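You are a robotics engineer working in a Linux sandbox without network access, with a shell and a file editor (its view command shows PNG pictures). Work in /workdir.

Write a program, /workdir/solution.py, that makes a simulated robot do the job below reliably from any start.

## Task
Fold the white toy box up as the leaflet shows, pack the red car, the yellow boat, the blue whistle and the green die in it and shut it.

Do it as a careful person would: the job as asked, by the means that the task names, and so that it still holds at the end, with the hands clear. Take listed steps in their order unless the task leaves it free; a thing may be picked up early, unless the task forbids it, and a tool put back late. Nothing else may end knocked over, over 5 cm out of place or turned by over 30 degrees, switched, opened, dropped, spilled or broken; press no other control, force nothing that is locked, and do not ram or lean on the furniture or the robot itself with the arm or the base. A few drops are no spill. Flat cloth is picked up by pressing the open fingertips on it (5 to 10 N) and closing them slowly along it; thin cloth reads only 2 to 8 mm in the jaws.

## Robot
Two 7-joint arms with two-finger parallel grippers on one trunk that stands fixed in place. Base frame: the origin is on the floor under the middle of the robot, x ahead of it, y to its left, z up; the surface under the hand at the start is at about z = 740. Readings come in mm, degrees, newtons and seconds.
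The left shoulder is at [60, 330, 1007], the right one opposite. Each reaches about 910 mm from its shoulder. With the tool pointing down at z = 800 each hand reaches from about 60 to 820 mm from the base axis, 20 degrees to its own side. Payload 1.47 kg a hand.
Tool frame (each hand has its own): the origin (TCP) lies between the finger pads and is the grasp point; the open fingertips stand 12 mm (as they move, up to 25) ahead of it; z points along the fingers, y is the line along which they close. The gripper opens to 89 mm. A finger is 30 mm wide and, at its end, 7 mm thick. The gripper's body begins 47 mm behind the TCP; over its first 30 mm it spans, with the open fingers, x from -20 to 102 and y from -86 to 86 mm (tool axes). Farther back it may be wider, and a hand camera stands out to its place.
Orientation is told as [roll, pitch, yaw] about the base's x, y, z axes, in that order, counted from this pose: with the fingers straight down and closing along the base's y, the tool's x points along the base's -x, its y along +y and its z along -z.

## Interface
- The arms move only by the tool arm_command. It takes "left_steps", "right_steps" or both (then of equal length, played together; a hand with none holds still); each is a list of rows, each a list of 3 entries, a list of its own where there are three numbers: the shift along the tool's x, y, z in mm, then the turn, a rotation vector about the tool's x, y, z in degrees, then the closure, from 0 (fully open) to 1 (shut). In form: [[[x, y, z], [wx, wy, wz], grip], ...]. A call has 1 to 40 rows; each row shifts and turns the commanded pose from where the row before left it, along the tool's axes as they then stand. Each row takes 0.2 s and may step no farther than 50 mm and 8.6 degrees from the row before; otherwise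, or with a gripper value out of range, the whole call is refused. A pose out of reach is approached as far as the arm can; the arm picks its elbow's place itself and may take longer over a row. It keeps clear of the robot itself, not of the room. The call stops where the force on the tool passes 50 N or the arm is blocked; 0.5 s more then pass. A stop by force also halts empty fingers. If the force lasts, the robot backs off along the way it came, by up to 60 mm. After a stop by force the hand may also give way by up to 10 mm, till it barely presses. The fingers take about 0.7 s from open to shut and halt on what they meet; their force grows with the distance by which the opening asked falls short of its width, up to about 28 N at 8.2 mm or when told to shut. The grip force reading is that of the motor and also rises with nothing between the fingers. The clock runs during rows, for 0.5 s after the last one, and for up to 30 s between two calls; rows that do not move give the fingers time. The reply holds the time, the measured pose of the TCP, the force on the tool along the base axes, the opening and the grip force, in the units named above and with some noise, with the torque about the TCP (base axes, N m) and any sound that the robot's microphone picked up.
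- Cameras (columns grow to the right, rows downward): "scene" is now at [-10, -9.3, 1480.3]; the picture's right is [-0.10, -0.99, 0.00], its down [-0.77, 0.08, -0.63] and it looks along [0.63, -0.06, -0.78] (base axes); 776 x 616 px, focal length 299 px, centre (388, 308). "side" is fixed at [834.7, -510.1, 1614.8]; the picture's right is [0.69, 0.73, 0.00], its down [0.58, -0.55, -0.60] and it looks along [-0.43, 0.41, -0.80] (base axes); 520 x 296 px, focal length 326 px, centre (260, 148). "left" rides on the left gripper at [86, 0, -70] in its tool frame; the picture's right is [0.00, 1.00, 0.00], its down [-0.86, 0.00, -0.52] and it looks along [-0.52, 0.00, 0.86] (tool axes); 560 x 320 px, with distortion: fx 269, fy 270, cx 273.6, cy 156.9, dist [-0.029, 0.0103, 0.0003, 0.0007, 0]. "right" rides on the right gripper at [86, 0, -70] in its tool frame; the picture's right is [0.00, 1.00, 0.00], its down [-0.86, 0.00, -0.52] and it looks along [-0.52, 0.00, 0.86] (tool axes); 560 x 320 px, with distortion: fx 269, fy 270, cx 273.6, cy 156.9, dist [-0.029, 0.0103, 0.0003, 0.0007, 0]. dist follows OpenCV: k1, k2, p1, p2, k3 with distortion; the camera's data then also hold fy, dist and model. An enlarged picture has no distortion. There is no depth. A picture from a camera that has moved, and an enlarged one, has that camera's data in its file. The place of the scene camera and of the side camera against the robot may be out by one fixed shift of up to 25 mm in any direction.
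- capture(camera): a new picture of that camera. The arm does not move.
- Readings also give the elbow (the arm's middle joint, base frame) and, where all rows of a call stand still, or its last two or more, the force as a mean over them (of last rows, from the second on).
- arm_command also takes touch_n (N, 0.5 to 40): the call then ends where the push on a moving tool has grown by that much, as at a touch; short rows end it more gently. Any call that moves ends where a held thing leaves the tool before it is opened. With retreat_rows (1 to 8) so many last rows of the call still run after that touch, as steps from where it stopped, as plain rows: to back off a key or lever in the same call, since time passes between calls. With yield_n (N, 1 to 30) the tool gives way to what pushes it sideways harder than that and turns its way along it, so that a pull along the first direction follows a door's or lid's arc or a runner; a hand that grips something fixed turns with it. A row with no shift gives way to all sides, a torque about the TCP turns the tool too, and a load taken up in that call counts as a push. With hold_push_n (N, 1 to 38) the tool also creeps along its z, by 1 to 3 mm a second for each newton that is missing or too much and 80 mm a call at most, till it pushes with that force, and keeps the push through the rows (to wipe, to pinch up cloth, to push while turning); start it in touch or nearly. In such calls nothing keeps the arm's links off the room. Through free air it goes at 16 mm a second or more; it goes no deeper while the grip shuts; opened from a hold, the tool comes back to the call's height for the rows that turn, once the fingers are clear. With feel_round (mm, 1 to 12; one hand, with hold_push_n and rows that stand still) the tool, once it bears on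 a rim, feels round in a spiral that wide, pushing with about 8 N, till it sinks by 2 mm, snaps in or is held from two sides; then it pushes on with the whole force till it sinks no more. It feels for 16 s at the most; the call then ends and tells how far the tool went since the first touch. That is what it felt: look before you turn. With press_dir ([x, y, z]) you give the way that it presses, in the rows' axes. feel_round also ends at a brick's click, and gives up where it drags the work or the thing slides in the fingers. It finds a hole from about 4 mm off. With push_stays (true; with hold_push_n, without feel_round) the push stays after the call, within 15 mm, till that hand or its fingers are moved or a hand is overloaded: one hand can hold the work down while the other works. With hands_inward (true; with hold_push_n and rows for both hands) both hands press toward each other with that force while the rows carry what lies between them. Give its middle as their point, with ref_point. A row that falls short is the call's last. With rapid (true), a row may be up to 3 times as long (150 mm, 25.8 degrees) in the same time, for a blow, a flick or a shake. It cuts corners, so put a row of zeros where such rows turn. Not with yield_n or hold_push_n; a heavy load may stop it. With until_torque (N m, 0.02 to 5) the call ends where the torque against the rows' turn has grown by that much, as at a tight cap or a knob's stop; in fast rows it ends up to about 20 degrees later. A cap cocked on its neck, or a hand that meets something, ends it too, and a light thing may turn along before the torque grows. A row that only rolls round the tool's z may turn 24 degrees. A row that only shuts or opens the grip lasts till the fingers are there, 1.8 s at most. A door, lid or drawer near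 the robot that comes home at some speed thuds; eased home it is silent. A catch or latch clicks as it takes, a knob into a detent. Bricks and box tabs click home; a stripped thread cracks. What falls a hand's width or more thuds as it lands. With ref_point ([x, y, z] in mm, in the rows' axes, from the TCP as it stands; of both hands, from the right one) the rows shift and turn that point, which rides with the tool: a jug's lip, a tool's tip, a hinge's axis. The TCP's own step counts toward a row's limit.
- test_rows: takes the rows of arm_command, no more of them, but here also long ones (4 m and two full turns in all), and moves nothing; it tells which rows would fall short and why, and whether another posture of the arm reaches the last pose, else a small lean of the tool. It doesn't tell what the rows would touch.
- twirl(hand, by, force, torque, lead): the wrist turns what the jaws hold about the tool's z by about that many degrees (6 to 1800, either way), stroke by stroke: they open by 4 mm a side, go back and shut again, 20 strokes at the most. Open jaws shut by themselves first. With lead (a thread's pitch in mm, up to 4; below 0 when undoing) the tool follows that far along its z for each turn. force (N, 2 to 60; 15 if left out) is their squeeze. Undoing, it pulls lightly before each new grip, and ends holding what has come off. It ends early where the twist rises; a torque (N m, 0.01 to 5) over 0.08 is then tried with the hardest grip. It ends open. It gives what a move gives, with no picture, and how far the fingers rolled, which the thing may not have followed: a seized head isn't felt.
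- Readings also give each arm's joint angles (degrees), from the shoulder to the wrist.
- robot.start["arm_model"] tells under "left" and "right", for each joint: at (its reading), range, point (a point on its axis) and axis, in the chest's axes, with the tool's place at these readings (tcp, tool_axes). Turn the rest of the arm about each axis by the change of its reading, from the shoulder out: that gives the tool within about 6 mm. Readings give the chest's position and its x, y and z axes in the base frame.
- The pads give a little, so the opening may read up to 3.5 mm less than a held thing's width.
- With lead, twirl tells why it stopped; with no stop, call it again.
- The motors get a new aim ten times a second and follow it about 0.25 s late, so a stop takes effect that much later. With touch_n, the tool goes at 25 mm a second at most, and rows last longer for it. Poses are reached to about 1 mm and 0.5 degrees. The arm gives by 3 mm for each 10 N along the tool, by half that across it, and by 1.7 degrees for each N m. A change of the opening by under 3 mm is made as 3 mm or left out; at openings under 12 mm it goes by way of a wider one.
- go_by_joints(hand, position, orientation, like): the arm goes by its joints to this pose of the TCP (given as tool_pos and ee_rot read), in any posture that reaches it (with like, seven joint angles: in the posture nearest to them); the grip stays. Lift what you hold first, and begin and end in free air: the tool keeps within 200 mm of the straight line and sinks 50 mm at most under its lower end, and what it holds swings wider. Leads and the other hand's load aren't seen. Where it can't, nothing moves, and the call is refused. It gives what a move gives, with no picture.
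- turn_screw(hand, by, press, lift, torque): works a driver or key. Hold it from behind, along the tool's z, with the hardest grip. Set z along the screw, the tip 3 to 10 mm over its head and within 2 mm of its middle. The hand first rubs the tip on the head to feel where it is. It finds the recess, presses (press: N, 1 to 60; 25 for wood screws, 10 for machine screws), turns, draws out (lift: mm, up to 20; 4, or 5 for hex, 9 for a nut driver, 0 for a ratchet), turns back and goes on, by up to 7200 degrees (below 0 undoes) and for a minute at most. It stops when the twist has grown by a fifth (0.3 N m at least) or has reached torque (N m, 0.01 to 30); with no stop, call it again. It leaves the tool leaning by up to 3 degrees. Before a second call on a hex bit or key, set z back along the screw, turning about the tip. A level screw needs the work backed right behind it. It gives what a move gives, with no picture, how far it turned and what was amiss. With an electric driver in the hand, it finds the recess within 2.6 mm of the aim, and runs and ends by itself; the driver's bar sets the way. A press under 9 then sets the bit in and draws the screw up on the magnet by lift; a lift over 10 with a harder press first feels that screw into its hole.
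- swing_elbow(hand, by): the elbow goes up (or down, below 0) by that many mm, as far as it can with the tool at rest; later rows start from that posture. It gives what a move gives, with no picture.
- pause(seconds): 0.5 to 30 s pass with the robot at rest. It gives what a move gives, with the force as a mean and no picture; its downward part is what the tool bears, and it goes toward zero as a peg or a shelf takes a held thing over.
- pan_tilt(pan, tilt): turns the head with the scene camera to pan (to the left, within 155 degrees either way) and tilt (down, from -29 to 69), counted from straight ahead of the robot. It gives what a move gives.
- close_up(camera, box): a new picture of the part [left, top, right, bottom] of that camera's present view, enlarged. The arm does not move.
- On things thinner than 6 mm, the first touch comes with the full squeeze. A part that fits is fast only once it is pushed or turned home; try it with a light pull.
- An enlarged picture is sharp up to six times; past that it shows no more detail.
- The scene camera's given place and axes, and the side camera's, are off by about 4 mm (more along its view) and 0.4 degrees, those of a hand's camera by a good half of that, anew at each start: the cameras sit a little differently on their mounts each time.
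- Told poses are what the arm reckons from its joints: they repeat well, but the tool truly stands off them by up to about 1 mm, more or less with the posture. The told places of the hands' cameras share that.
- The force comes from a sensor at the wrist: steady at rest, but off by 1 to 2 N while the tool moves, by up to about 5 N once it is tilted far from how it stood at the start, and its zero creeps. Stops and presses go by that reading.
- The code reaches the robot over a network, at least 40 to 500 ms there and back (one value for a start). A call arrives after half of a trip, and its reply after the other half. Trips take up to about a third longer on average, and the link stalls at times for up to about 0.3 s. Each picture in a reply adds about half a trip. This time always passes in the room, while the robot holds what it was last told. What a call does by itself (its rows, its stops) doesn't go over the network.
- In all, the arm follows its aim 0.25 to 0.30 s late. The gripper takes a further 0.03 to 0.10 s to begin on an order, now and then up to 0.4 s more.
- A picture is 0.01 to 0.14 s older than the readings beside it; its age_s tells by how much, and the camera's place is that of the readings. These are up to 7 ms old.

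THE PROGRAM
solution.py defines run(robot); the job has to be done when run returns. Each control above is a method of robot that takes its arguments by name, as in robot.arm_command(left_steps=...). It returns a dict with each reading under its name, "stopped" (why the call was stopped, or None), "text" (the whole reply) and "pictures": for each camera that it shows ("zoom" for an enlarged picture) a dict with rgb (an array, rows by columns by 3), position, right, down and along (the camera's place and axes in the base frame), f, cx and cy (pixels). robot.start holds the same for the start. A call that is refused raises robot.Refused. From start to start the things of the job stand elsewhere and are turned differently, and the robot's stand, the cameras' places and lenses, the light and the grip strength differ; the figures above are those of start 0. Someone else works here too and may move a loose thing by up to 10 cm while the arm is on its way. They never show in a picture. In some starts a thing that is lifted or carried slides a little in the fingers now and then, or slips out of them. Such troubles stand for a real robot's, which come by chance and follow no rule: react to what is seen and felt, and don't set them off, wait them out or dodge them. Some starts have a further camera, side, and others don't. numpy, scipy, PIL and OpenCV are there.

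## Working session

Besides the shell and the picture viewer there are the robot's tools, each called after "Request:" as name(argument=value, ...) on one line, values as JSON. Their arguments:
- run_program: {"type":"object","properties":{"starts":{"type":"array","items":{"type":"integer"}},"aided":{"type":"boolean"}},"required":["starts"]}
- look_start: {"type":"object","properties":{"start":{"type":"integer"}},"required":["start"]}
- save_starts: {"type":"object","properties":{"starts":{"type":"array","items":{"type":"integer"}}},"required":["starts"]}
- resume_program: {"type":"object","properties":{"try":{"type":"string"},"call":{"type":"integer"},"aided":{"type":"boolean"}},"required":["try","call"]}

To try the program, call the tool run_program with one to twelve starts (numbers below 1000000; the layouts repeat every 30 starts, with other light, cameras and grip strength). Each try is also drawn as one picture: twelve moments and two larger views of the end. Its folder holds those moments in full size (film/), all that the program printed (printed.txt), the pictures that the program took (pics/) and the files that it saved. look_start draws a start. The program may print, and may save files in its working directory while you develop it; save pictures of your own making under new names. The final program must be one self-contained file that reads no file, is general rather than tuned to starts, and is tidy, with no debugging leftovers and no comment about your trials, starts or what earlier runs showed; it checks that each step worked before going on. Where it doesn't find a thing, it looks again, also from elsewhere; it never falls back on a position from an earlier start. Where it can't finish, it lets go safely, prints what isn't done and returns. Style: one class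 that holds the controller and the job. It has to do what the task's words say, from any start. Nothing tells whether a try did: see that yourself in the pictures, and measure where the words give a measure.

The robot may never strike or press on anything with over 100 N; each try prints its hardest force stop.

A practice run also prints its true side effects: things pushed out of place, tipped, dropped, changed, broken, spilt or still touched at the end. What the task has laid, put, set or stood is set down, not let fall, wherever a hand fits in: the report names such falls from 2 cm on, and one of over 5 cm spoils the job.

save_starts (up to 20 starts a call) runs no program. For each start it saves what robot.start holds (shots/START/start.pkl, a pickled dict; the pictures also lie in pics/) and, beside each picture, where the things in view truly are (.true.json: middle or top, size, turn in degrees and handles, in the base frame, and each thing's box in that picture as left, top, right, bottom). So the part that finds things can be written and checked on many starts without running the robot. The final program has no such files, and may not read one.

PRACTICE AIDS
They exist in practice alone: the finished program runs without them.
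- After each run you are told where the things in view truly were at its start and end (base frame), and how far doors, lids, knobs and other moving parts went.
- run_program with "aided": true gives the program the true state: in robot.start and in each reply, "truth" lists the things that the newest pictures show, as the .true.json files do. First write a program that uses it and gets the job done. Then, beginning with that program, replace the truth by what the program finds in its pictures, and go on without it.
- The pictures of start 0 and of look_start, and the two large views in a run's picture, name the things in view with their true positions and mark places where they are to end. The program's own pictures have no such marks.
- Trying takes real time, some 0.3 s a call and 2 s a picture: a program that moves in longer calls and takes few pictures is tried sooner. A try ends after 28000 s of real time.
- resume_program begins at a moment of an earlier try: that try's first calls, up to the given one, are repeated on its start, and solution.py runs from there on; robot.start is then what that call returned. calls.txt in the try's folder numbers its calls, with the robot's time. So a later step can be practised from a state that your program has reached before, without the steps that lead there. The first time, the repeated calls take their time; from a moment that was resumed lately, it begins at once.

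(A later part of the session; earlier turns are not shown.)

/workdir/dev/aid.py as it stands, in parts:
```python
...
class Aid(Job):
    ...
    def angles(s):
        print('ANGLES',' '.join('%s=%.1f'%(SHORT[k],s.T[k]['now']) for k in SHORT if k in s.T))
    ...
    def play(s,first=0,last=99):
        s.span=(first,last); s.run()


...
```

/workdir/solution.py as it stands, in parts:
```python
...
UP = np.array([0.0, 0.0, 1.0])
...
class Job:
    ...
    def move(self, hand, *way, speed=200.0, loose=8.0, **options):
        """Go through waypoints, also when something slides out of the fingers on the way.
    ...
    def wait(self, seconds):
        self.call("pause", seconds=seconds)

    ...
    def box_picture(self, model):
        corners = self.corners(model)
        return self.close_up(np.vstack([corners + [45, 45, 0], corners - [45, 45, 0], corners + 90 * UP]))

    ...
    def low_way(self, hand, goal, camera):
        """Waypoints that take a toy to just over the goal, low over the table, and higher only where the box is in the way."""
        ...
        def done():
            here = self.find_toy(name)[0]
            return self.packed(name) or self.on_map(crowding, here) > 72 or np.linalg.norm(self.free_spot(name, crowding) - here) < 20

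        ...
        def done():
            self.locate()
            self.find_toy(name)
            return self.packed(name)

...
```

View /tmp/o.png

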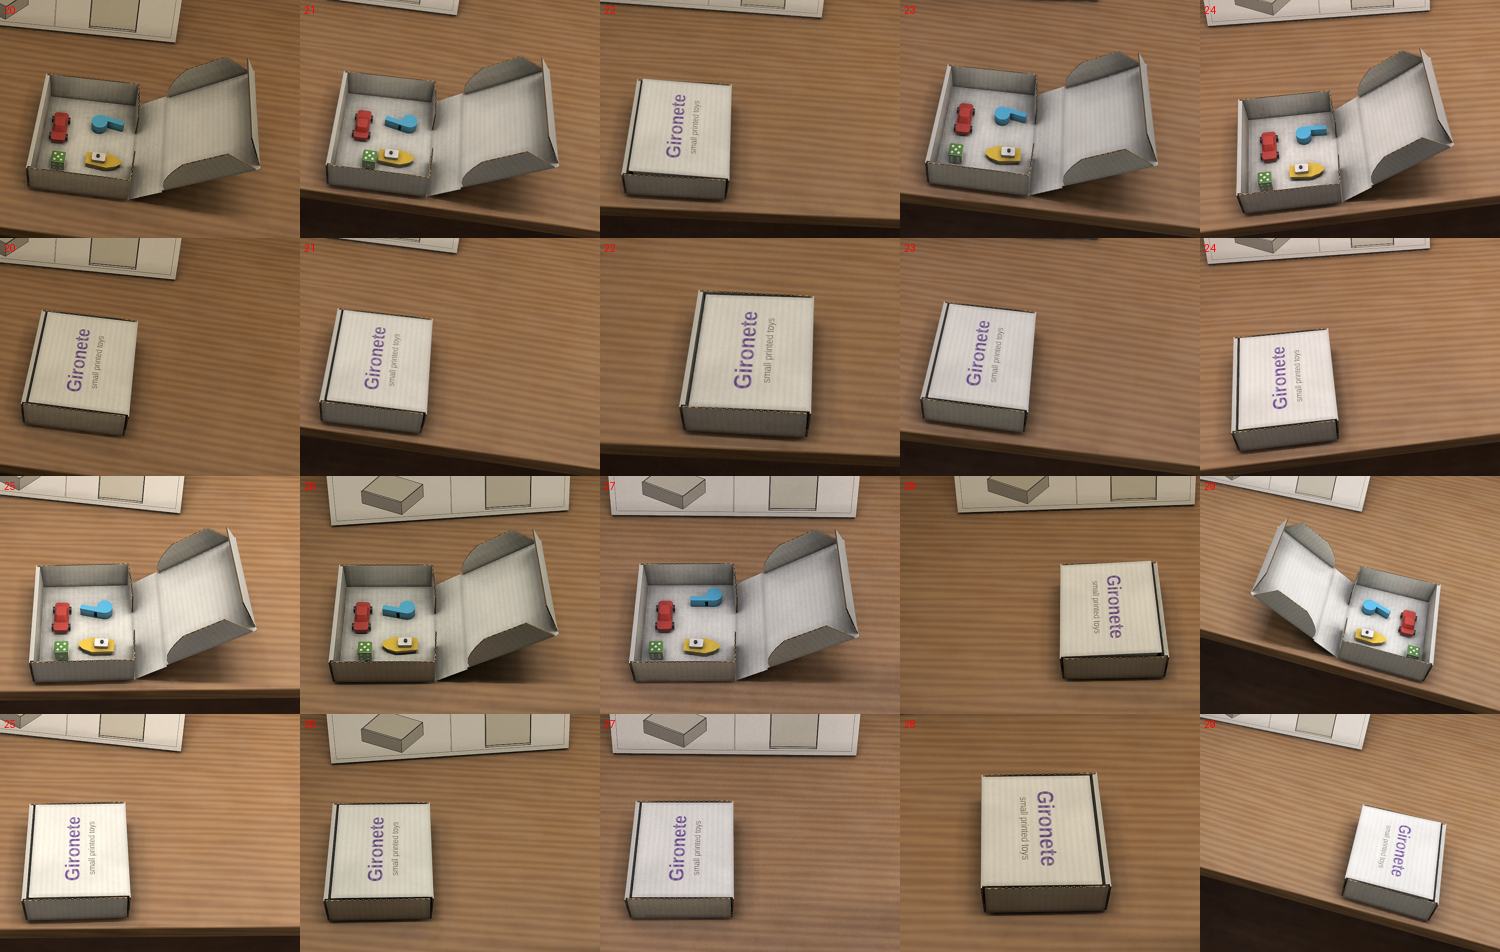

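```bash
cd /workdir && grep -l "left the tool\|slipped" runs/07[389]_start*/log.txt | while read f; do echo == $f; grep -B2 -A7 "held thing\|left the" $f | grep -v SEE | sed 's/ L\[[-0-9 ]*\]//; s/ R\[[-0-9 ]*\]//; s/  */ /g' | cut -c1-135 | grep -v go_by | head -9; done
```

```text
== runs/073_start14/log.txt
238 436s l[ 21.1 -57.1 26.2] w30.2 e229 Rs=86 top=24 in=115 
239 438s l[ 19.4 -59.7 17.5] w28.1 e227 Rs=87 top=33 in=117 Ls=87 
240 439s r[ 1. 46.8 3.2] w0.0 e258 in=119 stopped in row 1 (left hand): the held thing left the tool; the comman 
241 440s r[-0.3 48.6 21.5] w0.0 e257 box[556 51 741] -179/0 
242 442s r[ 0.3 48.2 155. ] w0.0 e275 
244 445s l[ 20. -63. 15.3] w19.1 e229 in=126 
245 447s l[ 19.9 -68.5 15.2] w12.2 e230 Rs=88 top=43 Ls=88 box[556 52 741] -179/0 
246 449s l[ 24.8 -69.3 30.7] w12.2 e124 box[563 53 743] 180/1 
247 451s l[ 25.3 -70.3 20.9] w12.2 e120 top=45 box[564 54 741] 180/0 stopped in row 2 (left hand): the held thing left the tool; the co
== runs/073_start16/log.txt
254 413s l[ 20.9 -56.8 31.9] w36.7 e254 Rs=85 in=116 top=21 Ls=85 
255 414s l[ 20.8 -58.6 27.8] w33.5 e254 Rs=86 in=119 top=35 Ls=86 
256 416s r[-0.3 46.8 22.4] w0.0 e251 Rs=88 in=116 top=37 Ls=88 Lfe=90 box[508 49 741] -180/0 stopped in row 5 (left hand): the held thi
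257 417s r[ 0.1 47.9 22.3] w0.0 e251 
258 419s r[ 0.2 48.2 156.3] w0.0 e280 
260 422s l[ 19.9 -64.2 15.6] w18.4 e253 in=123 top=38 
261 423s l[ 19.5 -69.2 16.3] w15.1 e256 in=127 box[507 53 741] -180/0 
262 424s l[ 24.5 -69.5 32.2] w12.7 e95 top=42 box[515 52 745] 179/2 stopped in row 6 (left hand): the held thing left the tool; the com
263 426s l[ 24.6 -69.4 31.8] w12.7 e94 box[515 52 744] 179/2 
== runs/073_start18/log.txt
243 460s l[ 21.6 -64. 16.7] w20.9 e255 top=30 in=127 box[505 52 741] -180/0 
244 461s l[ 21.4 -70.1 16.9] w14.0 e257 Rs=88 top=40 Ls=88 box[505 55 741] -180/0 
245 464s l[ 26.1 -70.1 31.5] w13.7 e90 box[512 55 743] 180/1 stopped in row 6 (left hand): the held thing left the tool; the comman 
246 464s l[ 24.9 -70.2 32.3] w13.7 e91 in=126 box[511 55 744] 180/1 
247 466s l[ 25.3 -69.8 23. ] w13.7 e84 top=42 box[512 55 741] 180/0 
248 470s l[ 25.9 -69.1 18.2] w6.5 e81 top=55 in=124 box[513 50 742] -179/1 
249 473s l[ 26.3 -69. 14. ] w6.5 e83 Rs=89 bw=-2 top=92 in=88 Ls=89 [('heard', 'click, click')]
250 476s l[ 26.2 -67.5 13.7] w22.3 e84 bw=-1 
251 478s l[ 24.4 -68.6 50.4] w22.3 e105 top=91 box[512 50 741] -180/0 
== runs/073_start31/log.txt
237 438s l[ 21.1 -56.4 33.1] w33.6 e269 top=13 in=114 Ls=85 
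238 439s l[ 21.7 -56.5 28.5] w30.5 e258 Rs=85 top=20 in=115 
239 441s l[ 21.1 -59. 20.2] w26.4 e257 Rs=86 top=32 in=116 fw=90 Ls=86 box[506 51 741] -179/0 stopped in row 1 (left hand): the held th
240 442s l[ 21.5 -60. 19. ] w25.7 e256 in=119 
241 444s r[-0.1 47.6 15.9] w0.0 e254 in=120 box[506 53 741] -179/0 
242 445s r[ -0. 48.3 156.7] w0.0 e283 top=31 
244 449s l[ 20.6 -63.4 16.2] w19.7 e257 Rs=87 in=127 Ls=87 
245 452s l[ 19.4 -69.3 17.2] w14.4 e259 top=40 in=126 box[505 56 742] -179/1 
246 454s l[ 24.6 -70. 33.2] w14.4 e86 top=40 box[513 57 745] -180/2 
== runs/073_start34/log.txt
270 423s r[ 21.7 -58.8 26.5] w29.3 e259 Lfe=90 Ls=86 fw=90 top=25 in=114 Rs=86 Rfe=90 
271 424s r[ 21.6 -60. 19.9] w26.4 e258 top=32 in=116 
272 425s l[ 0.5 47.4 2.7] w0.0 e247 Ls=87 in=117 Rs=87 stopped in row 2 (right hand): the held thing left the tool; the comma 
273 427s l[ 0.3 47.2 21.6] w0.0 e249 
274 429s l[ -0.1 47.4 155.9] w0.0 e287 in=119 
276 432s r[ 20.1 -64. 15.1] w19.1 e258 Ls=88 top=33 in=128 box[474 -52 741] -1/0 stopped in row 2 (right hand): the held thing left the
277 433s r[ 20. -64. 15.1] w18.7 e258 Rs=88 box[474 -51 741] -1/0 
278 435s r[ 18.6 -69.4 15.5] w14.7 e261 top=39 box[473 -55 742] -1/0 
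279 436s r[ 23.1 -69.9 31.9] w14.7 e72 bw=1 box[481 -56 745] 0/2 stopped in row 6 (right hand): the held thing left the tool; the comma
== runs/073_start35/log.txt
238 407s l[ 21.8 -57. 33.3] w33.7 e241 in=110 top=16 
239 408s l[ 22.5 -57.8 26.6] w30.4 e229 in=113 top=25 Rs=86 Ls=86 
240 410s l[ 21. -61. 17.2] w26.4 e227 in=118 top=33 Rs=87 Ls=87 box[556 52 741] -179/0 stopped in row 1 (left hand): the held thing lef
241 411s l[ 20.9 -61. 17.3] w26.8 e227 
242 412s r[-0.5 47.2 16. ] w0.0 e259 box[554 52 741] -179/0 
243 414s r[ -1. 47. 155.5] w0.0 e278 in=119 top=32 box[555 52 741] -179/0 
245 417s l[ 20.2 -62.3 15.8] w18.0 e228 in=126 top=35 box[555 50 741] -179/0 
246 419s l[ 19.9 -67.8 15.8] w12.3 e230 top=43 Rs=88 Ls=88 box[555 53 741] -179/0 
247 421s l[ 23.6 -69. 32.2] w12.1 e125 box[561 54 744] 180/2 
== runs/073_start39/log.txt
233 472s r[ 21.1 -57.5 32.8] w33.7 e270 in=110 top=16 
234 473s r[ 21.4 -58.6 26.4] w30.4 e259 in=113 top=24 Ls=86 Rs=86 
235 476s r[ 19. -60.8 17.1] w26.4 e258 in=120 Lfe=90 top=31 fw=90 Ls=87 Rfe=90 Rs=87 stopped in row 1 (right hand): the held thing left
236 477s r[ 20. -60.9 17.1] w26.4 e258 
237 478s l[-0.1 47.6 16.6] w0.0 e252 box[476 -51 741] -1/0 
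238 480s l[ -0.3 47.6 154.9] w0.0 e289 in=120 top=30 
240 484s r[ 21. -64. 15.5] w20.5 e258 in=125 top=33 box[476 -52 741] -1/0 stopped in row 2 (right hand): the held thing left the tool; 
241 485s r[ 19.9 -64.1 15.5] w20.5 e258 box[475 -52 741] -1/0 
242 487s r[ 19.5 -68.4 16.3] w12.1 e260 in=126 top=44 Ls=88 Rs=88 box[475 -52 742] -1/0 
== runs/073_start40/log.txt
271 474s l[ 21.7 -56.1 34.8] w33.6 e269 top=15 Ls=84 in=111 
272 474s l[ 22.1 -55.5 29.6] w30.5 e258 Rs=85 top=22 in=114 
273 477s l[ 19.7 -57.9 17.6] w26.9 e256 Rfe=90 Rs=87 fw=90 top=31 Ls=87 Lfe=90 in=119 box[504 48 741] -179/0 stopped in row 1 (left han
274 478s l[ 19.9 -60.3 17.3] w26.4 e256 in=120 box[505 49 741] -179/0 
275 479s r[ 0.9 47.9 16. ] w0.0 e254 box[505 52 741] -179/0 
276 481s r[ 0.7 48.1 156.3] w0.0 e283 top=30 box[505 51 741] -179/0 
278 484s l[ 21.2 -63.2 16.1] w18.7 e256 top=33 in=127 box[505 50 741] -180/0 
279 485s l[ 20.3 -68.9 15.7] w7.9 e258 Rs=88 top=49 Ls=88 box[504 50 741] -180/0 
280 487s l[ 24.5 -68.3 31.4] w12.7 e89 top=43 box[512 53 744] 180/2 stopped in row 6 (left hand): the held thing left the tool; the com
== runs/073_start42/log.txt
250 415s l[ 21.4 -55.7 33.8] w33.6 e266 in=112 top=14 Ls=84 
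251 416s l[ 21.8 -56.9 30.1] w31.2 e255 in=113 top=21 Rs=85 
252 418s l[ 20.3 -59.2 18.6] w26.8 e252 Rfe=90 in=118 top=31 fw=90 Rs=87 Ls=87 Lfe=90 stopped in row 1 (left hand): the held thing left
253 419s l[ 20.6 -60.5 17.8] w26.4 e253 in=120 
254 420s r[-0.1 48.5 16.3] w0.0 e255 box[505 51 741] -179/0 
255 422s r[ 0.2 48.3 156. ] w0.0 e284 
257 424s l[ 20.7 -63. 16. ] w18.0 e253 in=127 top=34 box[505 49 741] -179/0 
258 426s l[ 20.2 -69.4 15.4] w12.8 e255 in=126 top=43 Rs=88 Ls=88 box[505 53 741] -179/0 
259 427s l[ 24.1 -68.9 32.2] w12.8 e96 box[511 53 744] 180/2 stopped in row 6 (left hand): the held thing left the tool; the comman 
== runs/073_start43/log.txt
261 438s l[ 21.3 -57.4 32.4] w33.5 e292 in=113 top=15 box[372 52 741] -179/0 
262 439s l[ 21.5 -57.3 24.5] w30.0 e284 Lfe=90 Rs=86 in=115 Ls=86 fw=90 Rfe=90 top=26 
263 441s l[ 20.3 -59.4 19. ] w26.5 e282 in=117 top=33 stopped in row 1 (left hand): the held thing left the tool; the comman 
264 442s l[ 20.5 -60.6 17.9] w26.5 e282 Rs=87 in=119 Ls=87 
265 443s r[ 0.1 48. 16.2] w0.0 e271 top=32 box[372 54 741] -179/0 
266 445s r[ -0. 48.6 156.1] w0.0 e313 box[371 54 741] -179/0 
268 448s l[ 20.5 -64. 15.7] w18.8 e282 in=127 top=34 box[371 53 741] -179/0 
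269 449s l[ 20.6 -69.6 15.4] w12.5 e284 Rs=88 Ls=88 top=43 box[371 55 742] -179/0 
270 451s l[ 25.7 -69.4 31.5] w12.0 e292 in=126 top=45 box[379 55 744] 180/2 
== runs/073_start47/log.txt
266 444s r[ 21. -56.6 28.7] w30.8 e258 in=114 top=22 Ls=85 
267 446s r[ 21.4 -58.9 20.5] w26.4 e256 in=115 top=33 Ls=86 Rs=86 
268 447s l[ 0.8 46.7 3.5] w0.0 e250 stopped in row 1 (right hand): the held thing left the tool; the comma 
269 448s l[-0.6 48.2 21.8] w0.0 e251 in=117 box[506 -49 741] 0/0 
270 450s l[ -0.2 47.8 155.1] w0.0 e280 
272 453s r[ 20.8 -63.6 15.9] w19.6 e257 in=125 top=35 Ls=87 Rs=87 box[506 -51 741] 0/0 
273 454s r[ 20.5 -68.4 16. ] w14.0 e259 in=126 top=41 box[506 -53 742] 0/0 
274 456s r[ 24.9 -68.9 32.4] w13.6 e89 bw=1 box[514 -54 745] 0/2 
275 458s r[ 26. -70.8 22.3] w13.6 e80 top=43 bw=0 box[514 -55 741] 1/0 
== runs/073_start49/log.txt
293 490s l[ 20.9 -57.1 39.3] w33.7 e276 Rfe=90 Rs=84 in=106 top=11 Ls=84 
294 490s l[ 21.4 -56.5 35. ] w34.0 e267 in=110 top=15 
295 492s l[ 22.5 -57.2 27.1] w30.8 e255 Rs=86 in=112 top=26 fw=90 Ls=86 stopped in row 1 (left hand): the held thing left the tool; the
296 493s l[ 21.7 -58.1 24.7] w30.1 e254 in=116 
297 494s l[ 21.5 -59.2 20.6] w26.8 e253 in=119 top=29 box[508 51 741] -179/0 
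298 495s r[ 1.4 48.6 3.2] w0.0 e253 Rs=87 top=30 Ls=87 stopped in row 1 (left hand): the held thing left the tool; the comman 
299 497s r[ 1.1 47.5 17.3] w0.0 e255 top=29 
300 499s r[ 0.9 48.8 154.7] w0.0 e283 in=120 
302 502s l[ 20.7 -63.5 16.2] w19.6 e254 in=127 top=32 box[507 51 741] -179/0 stopped in row 2 (left hand): the held thing left the tool
== runs/078_start31/log.txt
234 435s l[ 20.9 -57.5 31. ] w33.1 e266 Rfe=90 top=15 in=116 fw=90 Lfe=90 
235 437s l[ 21.3 -57.9 24.6] w28.8 e255 Rs=86 top=25 in=118 Ls=86 
236 438s l[ 21.9 -59.2 18.9] w26.4 e254 top=31 in=119 stopped in row 1 (left hand): the held thing left the tool; the comman 
237 439s l[ 20.4 -60.3 18.2] w25.9 e254 in=120 box[505 51 741] -179/0 
238 441s r[ 1.3 49. 15.8] w0.0 e255 Rs=87 Ls=87 box[505 52 741] -179/0 
239 442s r[ 0.8 49.3 156.5] w0.0 e284 top=30 
241 445s l[ 20. -63. 15.9] w19.7 e255 top=32 in=127 box[505 51 741] -179/0 
242 448s l[ 19.6 -68.7 16.7] w14.9 e257 top=40 box[505 54 743] -179/0 
243 450s l[ 24.4 -68.9 33.3] w14.4 e89 in=126 box[513 55 745] -180/2 
== runs/078_start39/log.txt
229 457s r[ 19.5 -57.6 35.9] w33.2 e278 in=108 Lfe=90 top=14 fw=90 Rfe=90 
230 458s r[ 20. -57.6 31.7] w33.2 e269 in=113 top=16 Rs=85 
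231 460s r[ 19.5 -59.2 22.7] w29.3 e259 in=119 top=25 Ls=86 Rs=86 box[474 -51 741] -1/0 stopped in row 1 (right hand): the held thing l
232 462s r[ 20.2 -58.9 22.1] w28.8 e259 
233 463s r[ 21.1 -60.5 19.2] w25.3 e258 in=122 top=28 box[475 -50 741] -1/0 
234 465s l[ 2. 48.9 17. ] w0.0 e253 in=123 
235 466s l[ 2. 49.3 96. ] w0.0 e275 in=125 top=27 Ls=87 Rs=87 box[474 -50 741] -1/0 stopped in row 3 (right hand): the held thing left 
236 468s l[ 1.5 49.6 155. ] w0.0 e290 
238 471s r[ 20.5 -63.9 15. ] w20.0 e258 top=33 box[474 -51 741] -1/0 stopped in row 2 (right hand): the held thing left the tool; the c
== runs/078_start44/log.txt
240 492s l[ 22.1 -55.9 34.9] w34.9 e241 Rfe=90 in=112 top=16 fw=90 Lfe=90 Ls=85 
241 493s l[ 22.1 -56.5 28.3] w31.6 e228 in=115 top=28 Rs=86 Ls=86 
242 495s l[ 21.8 -58. 18.7] w26.7 e227 in=119 top=30 box[557 50 741] -179/0 stopped in row 1 (left hand): the held thing left the tool;
243 496s l[ 20. -60.9 18.1] w26.5 e227 in=122 Rs=87 Ls=87 box[557 51 741] -179/0 
244 498s r[ 1.4 47.9 15.7] w0.0 e259 box[556 54 741] -179/0 
245 500s r[ 0.5 48.4 155.3] w0.0 e278 top=28 
247 504s l[ 19.8 -63.8 15.9] w20.4 e228 in=128 top=30 box[556 53 741] -179/0 
248 506s l[ 19.6 -69.6 15.2] w14.8 e230 top=39 box[556 56 742] -179/1 
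249 508s l[ 24.1 -69.8 31.9] w14.0 e127 in=126 top=40 bw=1 box[563 57 745] -180/2 
== runs/078_start46/log.txt
299 533s l[ 21.3 -62.2 15.6] w19.2 e254 in=127 top=32 box[506 49 741] -180/0 
300 536s l[ 20.4 -67.8 16.1] w13.1 e256 in=126 top=42 Rs=88 Ls=88 box[505 52 742] -180/0 
301 538s l[ 24.7 -69.6 32.3] w12.8 e90 box[513 54 744] 180/2 stopped in row 6 (left hand): the held thing left the tool; the comman 
302 538s l[ 24.9 -69.4 32. ] w12.8 e87 bw=1 
303 540s l[ 26. -70.6 23.2] w13.1 e80 bw=-0 box[514 55 741] 180/0 
304 544s l[ 26.6 -68.4 21.1] w6.4 e77 in=125 top=54 box[515 49 741] -179/0 
305 547s l[ 27.4 -68.2 20.6] w6.4 e74 in=124 top=56 bw=-1 box[516 49 742] -179/1 
306 551s l[ 25.3 -67.7 13.1] w8.3 e83 in=88 top=92 Rs=89 Ls=89 [('heard', 'click, click')]
307 554s l[ 25.9 -67.4 13.6] w22.4 e82 
== runs/078_start60/log.txt
238 394s l[ 20. -56.4 36.1] w33.1 e279 Ls=84 Rfe=91 top=12 in=108 Lfe=91 
239 394s l[ 20.7 -56. 32.1] w33.4 e269 Rs=85 top=14 in=112 
240 397s l[ 20.4 -57.7 22.5] w30.8 e256 Ls=86 Rfe=90 Rs=86 fw=90 top=22 in=119 Lfe=90 box[507 50 741] -179/0 stopped in row 1 (left han
241 397s l[ 20. -58.5 22.2] w30.4 e258 box[507 51 741] -179/0 
242 399s l[ 19.6 -60.6 16.9] w27.0 e257 Ls=87 Rs=87 top=28 in=121 stopped in row 1 (left hand): the held thing left the tool; the comma
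243 400s l[ 19.6 -60.6 17. ] w27.4 e257 
244 402s r[ 0.2 47.1 17.7] w0.0 e255 
245 403s r[ -0.2 46.8 155.2] w0.0 e283 
247 406s l[ 20. -63.1 16.3] w20.1 e258 top=30 in=128 box[507 50 741] -180/0 
== runs/078_start62/log.txt
255 495s l[ 20.6 -57.1 38.4] w33.6 e276 top=14 in=104 
256 496s l[ 21.2 -57. 34. ] w33.6 e267 Rs=85 top=17 Ls=85 in=109 
257 498s l[ 21.2 -57.7 27.6] w30.5 e256 Rs=86 Rfe=90 fw=90 top=25 Ls=86 in=113 Lfe=90 stopped in row 1 (left hand): the held thing left
258 499s l[ 21.6 -57.8 23.3] w30.0 e254 in=117 
259 500s l[ 21. -60.4 17.6] w26.9 e254 top=30 in=120 box[505 51 741] -179/0 
260 502s r[-0.1 47.4 3.4] w0.0 e251 Rs=87 Ls=87 stopped in row 1 (left hand): the held thing left the tool; the comman 
261 503s r[ 0.2 48. 17.6] w0.0 e254 box[505 52 741] -179/0 
262 505s r[ -0.1 48.7 155.8] w0.0 e283 in=121 box[504 52 741] -179/0 
264 508s l[ 20.5 -63.3 15.9] w20.4 e254 top=31 in=127 box[504 51 741] -179/0 
== runs/078_start63/log.txt
268 452s l[ 21.5 -56.9 27.3] w30.8 e255 Rs=86 Ls=86 top=25 in=114 
269 454s l[ 21.4 -59.9 20. ] w25.2 e254 Rs=86 Rfe=90 Ls=86 fw=90 top=33 in=117 Lfe=90 
270 455s r[ 0.6 47.8 4.1] w0.0 e249 stopped in row 3 (left hand): the held thing left the tool; the comman 
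271 457s r[-0.8 48.3 22.6] w0.0 e251 in=118 
272 458s r[ -1. 48.2 156.6] w0.0 e281 box[507 49 741] -180/0 
274 462s l[ 20.1 -63.8 16.2] w18.5 e254 Rs=88 Ls=88 top=34 in=127 box[505 50 741] -180/0 stopped in row 2 (left hand): the held thing l
275 463s l[ 19.6 -64.1 16. ] w18.5 e254 
276 464s l[ 19.7 -69.5 15.4] w8.1 e256 bw=-1 top=48 in=128 box[505 51 742] -180/1 
277 465s l[ 22.5 -70.1 25.2] w14.3 e165 bw=0 top=41 in=126 box[510 54 741] 180/0 stopped in row 5 (left hand): the held thing left the 
== runs/078_start67/log.txt
252 495s l[ 21.4 -56. 51.2] w39.3 e298 Rfe=95 in=79 top=6 fw=91 Lfe=94 Ls=81 
253 497s l[ 21.6 -55.4 46.5] w39.9 e288 Rfe=94 in=90 top=8 Ls=83 
254 498s l[ 22.9 -56.8 40. ] w33.9 e277 Rfe=91 in=108 top=12 Rs=85 Lfe=91 Ls=85 box[509 51 741] -179/0 stopped in row 1 (left hand): th
255 499s l[ 19.3 -57.6 34.2] w33.6 e277 Rfe=90 in=113 fw=90 Lfe=90 
256 500s l[ 19.9 -58.2 29.2] w33.6 e267 in=118 top=14 
257 502s l[ 20.5 -58.7 22.8] w29.7 e254 in=120 top=22 Rs=86 Ls=86 
258 504s l[ 20.1 -60.5 17.6] w26.1 e254 in=122 top=28 
259 506s r[ 1.8 47.8 16. ] w0.0 e255 Rs=87 Ls=87 box[509 52 741] -179/0 
260 507s r[ 2.1 49. 155.8] w0.0 e283 in=124 top=27 
== runs/078_start68/log.txt
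270 436s l[ 22.1 -56.4 34. ] w33.9 e269 Rs=84 Rfe=90 top=16 in=109 Lfe=90 
271 437s l[ 22.3 -57.3 27.4] w30.8 e258 Rs=85 top=24 in=112 Ls=85 
272 439s l[ 21.4 -60. 18.9] w26.3 e256 Rs=87 fw=90 top=34 in=115 Ls=87 stopped in row 1 (left hand): the held thing left the tool; the 
273 440s l[ 21. -60.3 18.1] w26.0 e257 in=116 box[506 51 741] -179/0 
274 441s r[ 1.1 48.2 17.7] w0.0 e253 box[505 52 741] -179/0 
275 443s r[ 1.6 47.9 155.2] w0.0 e282 top=33 in=118 
277 446s l[ 21.6 -63. 16.2] w19.3 e257 top=35 in=125 box[506 51 741] -179/0 
278 447s l[ 20.6 -68.8 16. ] w12.3 e259 Rs=88 top=43 in=126 Ls=88 box[505 53 741] -179/0 
279 449s l[ 25.1 -69.2 31.1] w14.3 e98 in=125 box[512 55 744] 180/2 stopped in row 6 (left hand): the held thing left the tool; the com
== runs/078_start70/log.txt
261 475s l[ 21.4 -55.3 34.7] w35.2 e266 Rs=85 Rfe=90 fw=90 top=17 in=112 Ls=85 Lfe=90 
262 476s l[ 21.4 -57.1 29.2] w31.9 e255 Rs=86 top=29 in=115 Ls=86 
263 478s l[ 20.3 -61.1 18.2] w26.4 e254 Rs=87 top=33 in=119 Ls=87 box[505 50 741] -179/0 stopped in row 1 (left hand): the held thing l
264 479s l[ 20.8 -60.6 16.8] w26.4 e253 in=120 
265 481s r[ 0.5 49.2 16.1] w0.0 e254 top=31 box[505 52 741] -179/0 
266 482s r[ 0.1 49.2 155. ] w0.0 e283 
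268 485s l[ 20.9 -64. 14.6] w18.0 e254 top=33 in=128 box[505 51 741] -180/0 
269 486s l[ 20. -68.8 15.3] w14.3 e257 top=39 in=128 box[504 54 742] -180/0 
270 488s l[ 25.2 -69. 31. ] w13.6 e95 top=41 in=126 box[513 55 744] 180/2 stopped in row 6 (left hand): the held thing left the tool; t
== runs/078_start71/log.txt
257 451s l[ 22.4 -57.2 33. ] w33.6 e265 in=112 top=15 
258 452s l[ 22.8 -57.5 28.6] w30.7 e255 in=114 top=22 Ls=85 
259 454s l[ 23.2 -59.9 20.5] w26.2 e253 in=115 top=33 fw=90 Lfe=90 Rs=86 Ls=86 stopped in row 1 (left hand): the held thing left the to
260 455s l[ 21.3 -60.6 19.3] w25.9 e252 in=117 
261 456s r[ 0.2 47.8 16.1] w0.0 e255 in=118 
262 458s r[ 0.8 47.6 156. ] w0.0 e284 top=32 
264 462s l[ 20.6 -64.2 15.8] w20.8 e253 in=125 top=33 Rs=88 Ls=88 box[506 51 741] -179/0 stopped in row 2 (left hand): the held thing l
265 462s l[ 20.6 -64.2 15.5] w20.8 e253 
266 464s l[ 19.9 -69.2 17.2] w14.1 e255 in=127 top=40 box[506 53 743] -179/0 
== runs/078_start77/log.txt
266 477s r[ 21.2 -57.4 31. ] w33.1 e265 Lfe=90 fw=90 top=15 in=115 Rfe=90 
267 479s r[ 21.6 -57.9 24.3] w28.9 e253 Ls=86 top=25 in=117 Rs=86 
268 481s r[ 21.2 -60.1 18.8] w25.7 e252 top=32 in=119 stopped in row 1 (right hand): the held thing left the tool; the comma 
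269 482s r[ 21.2 -60.4 17.9] w25.0 e253 Ls=87 in=120 Rs=87 
270 483s l[ 1.1 48.3 16.9] w0.0 e253 box[506 -51 741] -1/0 
271 485s l[ 1. 48.3 155.7] w0.0 e282 top=30 in=121 
273 488s r[ 21. -63.8 15.9] w19.1 e254 top=32 in=128 
274 489s r[ 21. -69.2 16.1] w14.8 e255 Ls=88 top=42 in=124 Rs=88 box[507 -54 741] -1/0 stopped in row 1 (right hand): the held thing le
275 490s r[ 20. -69.1 15.9] w14.8 e256 box[506 -54 741] -1/0 
== runs/079_start64/log.txt
262 426s r[ 19.8 -65.4 16.1] w17.9 e258 in=128 top=33 box[476 -52 741] 0/0 
263 427s r[ 19.9 -69.7 16.5] w15.6 e260 top=38 box[475 -55 742] 0/0 
264 430s r[ 23.9 -69.9 32.1] w15.2 e72 in=126 top=39 bw=1 Ls=88 Rs=88 box[484 -56 745] 0/2 stopped in row 6 (right hand): the held thin
265 430s r[ 25.1 -69.9 31.9] w14.7 e72 box[485 -56 745] 0/2 
266 431s r[ 25.7 -70. 22.9] w14.7 e66 bw=-0 box[485 -55 741] 0/0 
267 436s r[ 25.6 -70.3 17.2] w6.4 e63 in=124 top=56 fw=90 box[484 -51 742] 0/1 
268 439s r[ 25.7 -70.5 13.6] w7.1 e64 in=91 top=89 bw=-1 Ls=89 Rs=89 fw=90 box[485 -51 742] 1/1 [('heard', 'click, click')]
269 442s r[ 25.6 -68.9 12.8] w21.6 e66 in=90 top=90 box[485 -51 741] 1/0 
270 443s r[ 24.9 -69.9 50.3] w21.6 e89 top=89 box[484 -51 741] 1/0 
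== runs/079_start65/log.txt
240 447s l[ 22.5 -59. 21.3] w26.3 e228 Rfe=90 top=32 in=116 fw=90 Lfe=90 
241 449s r[ 0.4 47. 22.7] w0.0 e256 Rs=87 in=118 Ls=87 
242 450s r[ 0.5 47.6 47.8] w0.0 e260 in=119 box[555 50 741] -180/0 stopped in row 1 (left hand): the held thing left the tool; the comm
243 452s r[ -0.2 47.3 155.6] w0.0 e275 
245 455s l[ 20.1 -64.3 15.8] w20.9 e228 in=126 box[554 52 741] -180/0 
246 457s l[ 19.1 -68.5 15.3] w15.5 e230 top=38 box[553 53 741] -180/0 
247 459s l[ 24.8 -69.8 31.8] w15.1 e125 Rs=88 Ls=88 box[562 55 744] 179/2 
248 460s l[ 25.4 -70.5 22.8] w15.1 e120 top=39 box[562 55 741] 180/0 
249 465s l[ 26.1 -68.7 17.5] w6.5 e118 top=55 in=124 box[563 49 742] -180/1 
== runs/079_start66/log.txt
287 467s l[ 20.9 -55.7 31.5] w33.6 e269 in=114 top=15 
288 468s l[ 21.1 -56.3 25. ] w29.9 e257 in=116 top=25 Rs=86 Ls=86 
289 470s l[ 20.7 -57.8 19.1] w26.9 e257 in=117 top=32 stopped in row 1 (left hand): the held thing left the tool; the comman 
290 471s l[ 20.9 -60.2 18. ] w26.5 e257 in=119 Rs=87 Ls=87 box[508 49 741] -179/0 
291 472s r[ 1.1 49.8 15.8] w0.0 e256 box[508 53 741] -179/0 
292 474s r[ 1.6 50.2 155. ] w0.0 e283 top=31 box[508 52 741] -179/0 
294 476s l[ 21. -64.1 16.2] w20.0 e258 in=127 top=32 box[507 52 741] -179/0 
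295 479s l[ 20.9 -70.3 16. ] w12.9 e260 top=43 Rs=88 Ls=88 box[507 55 742] -179/0 
296 481s l[ 24.5 -70.9 32.6] w12.9 e87 bw=1 box[515 56 745] 180/2 
== runs/079_start72/log.txt
250 467s l[ 22.2 -57.8 28.7] w30.8 e256 in=113 top=23 Rs=85 
251 468s l[ 22.6 -59.9 22.1] w26.8 e254 in=115 top=31 fw=90 Ls=86 
252 470s r[ 1. 49.5 3.2] w0.0 e251 top=35 Rs=87 stopped in row 1 (left hand): the held thing left the tool; the comman 
253 471s r[ 0.3 47.7 21.2] w0.0 e250 box[507 51 741] -179/0 
254 473s r[ 0.8 46.9 155.5] w0.0 e279 in=117 top=33 Ls=87 box[506 50 741] -179/0 
256 476s l[ 21.4 -63.1 17.3] w20.0 e254 in=123 top=34 
257 477s l[ 19.9 -68.7 15.2] w15.6 e256 in=127 top=38 Rs=88 box[505 54 741] -179/0 
258 479s l[ 24.4 -69.2 32.1] w14.8 e92 box[512 54 744] 180/2 stopped in row 6 (left hand): the held thing left the tool; the comman 
259 480s l[ 24.5 -69.3 32. ] w14.8 e92 bw=1 
== runs/079_start73/log.txt
279 463s l[ 21.4 -56.8 26.8] w30.4 e285 in=117 top=21 
280 464s l[ 20.6 -59.1 19.4] w28.9 e282 Lfe=90 top=31 fw=90 Ls=87 Rs=87 Rfe=90 
281 466s r[ 2.2 49.7 3.3] w0.0 e273 in=120 stopped in row 1 (left hand): the held thing left the tool; the comman 
282 467s r[-0.4 48.3 21.2] w0.0 e275 box[370 51 741] -179/0 
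283 469s r[ 0.1 46.9 154.9] w0.0 e310 top=30 
285 472s l[ 20.3 -63.7 15.9] w19.5 e282 in=127 top=32 box[371 52 741] -180/0 
286 473s l[ 20.4 -68.7 15.2] w15.1 e283 top=39 bw=-1 Ls=88 Rs=88 box[371 54 742] -180/1 
287 475s l[ 25.9 -69.4 31.7] w14.3 e292 top=40 bw=1 box[379 55 744] 180/2 
288 477s l[ 25.4 -69.6 22.4] w14.8 e284 box[378 55 741] 180/0 stopped in row 2 (left hand): the held thing left the tool; the comman 
== runs/079_start75/log.txt
239 490s l[ 20.7 -56.9 30.8] w34.9 e229 Rs=86 top=26 Ls=86 in=118 
240 492s l[ 21.5 -59.5 23.5] w28.8 e229 Rs=88 top=46 Ls=88 in=120 
241 493s r[ 1.1 46.3 4.1] w0.0 e258 top=35 fw=90 box[557 49 741] -179/0 stopped in row 1 (left hand): the held thing left the tool; the
242 495s r[ 0.1 47.9 20.9] w0.0 e256 in=119 box[557 50 741] -179/0 
243 497s r[ 0.2 48.6 155.6] w0.0 e275 box[556 51 741] -179/0 
245 500s l[ 20.4 -64. 15.8] w20.0 e229 in=125 box[556 52 741] -179/0 
246 501s l[ 20.1 -68.5 16. ] w14.4 e231 top=43 box[556 53 741] -179/0 stopped in row 1 (left hand): the held thing left the tool; the c
247 502s l[ 20. -68.4 15.8] w14.4 e231 
248 506s l[ 24.5 -70.2 31.7] w14.4 e124 top=41 box[563 56 743] 180/1 
== runs/079_start76/log.txt
259 478s l[ 21.8 -57.6 34.4] w33.8 e270 in=111 top=15 Ls=84 
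260 480s l[ 22.4 -58.5 26.8] w30.2 e258 Rs=86 in=114 top=25 fw=90 Ls=86 
261 482s l[ 22.5 -60. 20.7] w25.9 e258 Rs=86 in=116 top=32 Ls=86 box[506 51 741] -179/0 stopped in row 1 (left hand): the held thing le
262 483s l[ 21.2 -60.7 18.7] w25.6 e258 in=118 box[507 51 741] -179/0 
263 484s r[ 0.2 48.6 17. ] w0.0 e255 in=120 box[506 52 741] -179/0 
264 487s r[ 0.5 48. 154.1] w0.0 e283 top=31 
266 490s l[ 20.2 -63.4 16. ] w18.4 e258 Rs=87 in=127 top=34 Ls=87 box[506 50 741] -179/0 
267 492s l[ 19.9 -69. 16.3] w12.2 e259 top=43 box[506 53 743] -179/0 
268 494s l[ 24.3 -70.2 32.7] w11.9 e87 in=126 top=45 box[513 55 745] 180/2 
== runs/079_start78/log.txt
238 400s l[ 20.5 -55.1 35.6] w34.8 e268 in=110 top=16 Rs=84 Ls=84 
239 402s l[ 20.8 -56.9 29.1] w31.9 e257 in=113 top=26 Rs=86 Ls=86 
240 403s l[ 20.7 -59.5 19.5] w25.5 e256 Rfe=90 in=117 top=33 fw=90 Rs=87 Ls=87 Lfe=90 box[505 49 741] -179/0 stopped in row 1 (left han
241 404s l[ 21.3 -59.7 18.9] w25.2 e256 in=118 box[506 49 741] -179/0 
242 405s r[ 1.6 49.6 15.4] w0.0 e254 in=119 box[506 51 741] -179/0 
243 407s r[ 1.6 49.8 156.3] w0.0 e284 top=32 
245 410s l[ 21.4 -63.1 16.4] w19.1 e257 in=127 top=33 box[506 50 741] -180/0 
246 413s l[ 20. -69.2 17. ] w14.5 e259 in=125 top=41 Rs=88 Ls=88 box[505 54 741] -180/0 
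247 414s l[ 22.6 -70.3 25.9] w14.5 e169 in=126 top=40 box[510 55 742] -180/1 stopped in row 5 (left hand): the held thing left the tool
== runs/079_start79/log.txt
286 467s l[ 21.5 -56.3 37.4] w33.5 e276 in=108 top=12 Ls=84 
287 468s l[ 21.9 -56.4 32.9] w34.0 e266 in=112 top=15 Rs=85 
288 470s l[ 23.1 -56.9 25.8] w30.5 e254 in=114 top=25 fw=90 Rs=86 Ls=86 box[509 51 741] -179/0 stopped in row 1 (left hand): the held t
289 470s l[ 21.2 -57.8 24. ] w30.0 e254 in=117 top=24 Rfe=90 Lfe=90 
290 472s l[ 19.3 -60.5 16.7] w26.5 e253 in=120 top=31 Rs=87 Ls=87 box[509 52 741] -179/0 stopped in row 1 (left hand): the held thing l
291 473s l[ 19.9 -60.3 16.8] w26.5 e253 
292 474s r[ 1.5 47.1 17.8] w0.0 e253 box[510 53 741] -180/0 
293 476s r[ 1. 48. 155.4] w0.0 e282 box[509 52 741] -180/0 
295 479s l[ 20.3 -63.3 16. ] w19.7 e254 in=127 top=32 box[509 52 741] -180/0 
== runs/079_start90/log.txt
237 387s l[ 20.7 -56.8 36.4] w33.7 e276 Rfe=91 Rs=84 Ls=84 top=10 in=110 Lfe=91 
238 388s l[ 20.8 -57.4 32.2] w33.7 e266 top=13 in=114 
239 389s l[ 21.7 -58.2 26.3] w30.8 e255 Rs=86 Ls=86 fw=90 top=24 box[509 50 741] -179/0 stopped in row 1 (left hand): the held thing le
240 390s l[ 21.7 -58.4 24.6] w29.9 e254 in=117 
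241 391s l[ 21.9 -60. 19. ] w27.5 e254 Rfe=90 top=26 in=121 Lfe=90 
242 393s r[ 0.6 48.4 15.9] w0.0 e255 Rs=87 Ls=87 top=27 box[508 50 741] -179/0 
243 394s r[ 0.3 49.4 155.6] w0.0 e283 in=122 box[507 50 741] -179/0 
245 396s l[ 20.3 -63.2 15.9] w19.6 e254 top=31 in=128 box[507 49 741] -180/0 
246 398s l[ 19.7 -68.7 15.2] w15.6 e256 top=38 box[506 53 741] -180/0 
== runs/079_start93/log.txt
272 427s l[ 21.2 -56.6 33.7] w33.8 e256 Rs=85 Ls=85 top=20 in=111 
273 429s l[ 23.6 -59.3 24.2] w26.6 e254 Rs=86 Ls=86 top=31 in=114 
274 430s r[ 0.4 48.2 3.3] w0.0 e249 top=34 stopped in row 1 (left hand): the held thing left the tool; the comman 
275 431s r[-0.6 47.7 21.7] w0.0 e250 Rfe=90 fw=90 top=33 in=116 Lfe=90 box[505 48 741] -180/0 
276 433s r[ -0.5 47.1 154.4] w0.0 e280 top=32 in=117 box[505 49 741] -180/0 
278 436s l[ 22.1 -63.1 17.7] w20.2 e254 Ls=87 top=34 in=124 box[504 50 741] -180/0 
279 438s l[ 20.3 -68.9 15.7] w15.1 e256 Rs=88 top=43 box[503 53 741] -180/0 
280 439s l[ 25.1 -69.1 32.7] w13.0 e92 in=126 box[511 53 744] 179/2 stopped in row 6 (left hand): the held thing left the tool; the com
281 441s l[ 24.2 -69.9 31.6] w13.0 e91 bw=1 box[510 54 744] 180/2 
```

```bash
cd /workdir && for f in $(grep -l "toy slipped" runs/07[89]_start*/log.txt); do echo == $f; grep -B3 -A8 "toy slipped" $f | grep "^[0-9]\|TOY" | grep -v go_by | sed 's/ L\[[-0-9 ]*\]//; s/ R\[[-0-9 ]*\]//; s/  */ /g; s/stopped in //; s/(.*left the.*/LEFT/' | cut -c1-90 | sed -n '1,3p;$p'; done
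```

```text
== runs/078_start67/log.txt
404 826s l[ 75.6 -254.9 0.4] w51.9 e320 
405 830s l[ 36.6 -101.6 61.7] w0.0 e265 row 15 LEFT
406 832s l[ 20. -34.4 16.9] w0.0 e227 
 TOY 415 scene red car misfit 0.11 [556.3 184.9] err[-2.7 -1.1 -0.3]
== runs/078_start68/log.txt
477 781s r[136.7 345.2 1.1] w24.1 e322 
478 786s r[30.2 30.4 25.6] w0.0 e211 row 23 LEFT
479 787s r[32.1 27.7 23.4] w0.0 e209 
 TOY 488 scene blue whistle misfit 0.25 [545.5 -0.1] err[-3.5 -1.1 14. ]
== runs/079_start72/log.txt
440 828s r[136.1 381. 0.7] w23.6 e328 
441 835s r[122.4 -3. 72.2] w0.0 e162 row 34 LEFT
442 837s r[31.6 27.7 23.3] w0.0 e174 
 TOY 452 scene blue whistle misfit 0.27 [667.8 66.1] err[-4.2 -2.9 -0.6]
== runs/079_start90/log.txt
413 691s r[-86.4 491.4 3.7] w25.7 e339 
414 699s r[-30.7 23.7 32.5] w0.0 e214 row 33 LEFT
415 700s r[-32. 23.6 31.5] w0.0 e214 
 TOY 423 scene yellow boat misfit 0.87 [ 427.4 -646.7] err[ -57.6 -714.7 27.7]
```

```bash
cd /workdir && cat mk2.sh && cat > /tmp/inj.txt <<'EOF'
def body(j):
    rng=np.random.default_rng(int(j.state['left_tool_pos'][0]*10+j.state['right_tool_pos'][2]*10)); done=[]
    plain=j.carry
    def carry(hand,goal,camera):
        key=np.array([(goal-j.centre)@j.across,(goal-j.centre)@j.along]).round()
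        if j.clicks<2 or np.abs(key).max()>60 or any(np.abs(key-k).max()<4 for k in done): return plain(hand,goal,camera)
        done.append(key)
        way=list(j.low_way(hand,goal,camera))
        ab=np.array([[(p-j.centre)@j.across,(p-j.centre)@j.along] for p,_,_ in way])
        d=np.hypot(np.maximum(abs(ab[:,0])-86,0),np.maximum(abs(ab[:,1]-80)-152,0))
        inside=(abs(ab[:,0])<60)&(abs(ab[:,1])<45)
        c=[i for i in range(2,len(way)-1) if d[i]<90 and not inside[i]] or [len(way)-3]
        k=int(rng.choice(c)); w=j.state[hand+'_gripper_width']+12
        print('LETGO at',ab[k-1],'z %.0f'%(way[k-1][0][2]-j.table))
        j.move(hand,*way[:k],*[(p+(20*UP if i>1 else 0),f,w) for i,(p,f,_) in enumerate(way[k:-1])],speed=150)
        raise RuntimeError('let go on purpose')
    j.carry=carry
    j.play()
    j.angles()
    for _ in range(4): j.wait(30)
    j.box_picture(j.box)
EOF
./mk2.sh < /tmp/inj.txt; python3 -c "import ast;ast.parse(open('/workdir/solution.py').read())"; wc -l solution.py
```

```text
#!/bin/bash
cat /workdir/dev/job.py /workdir/dev/aid.py - > /workdir/solution.py
python3 -m py_compile /workdir/solution.py
1476 solution.py
```

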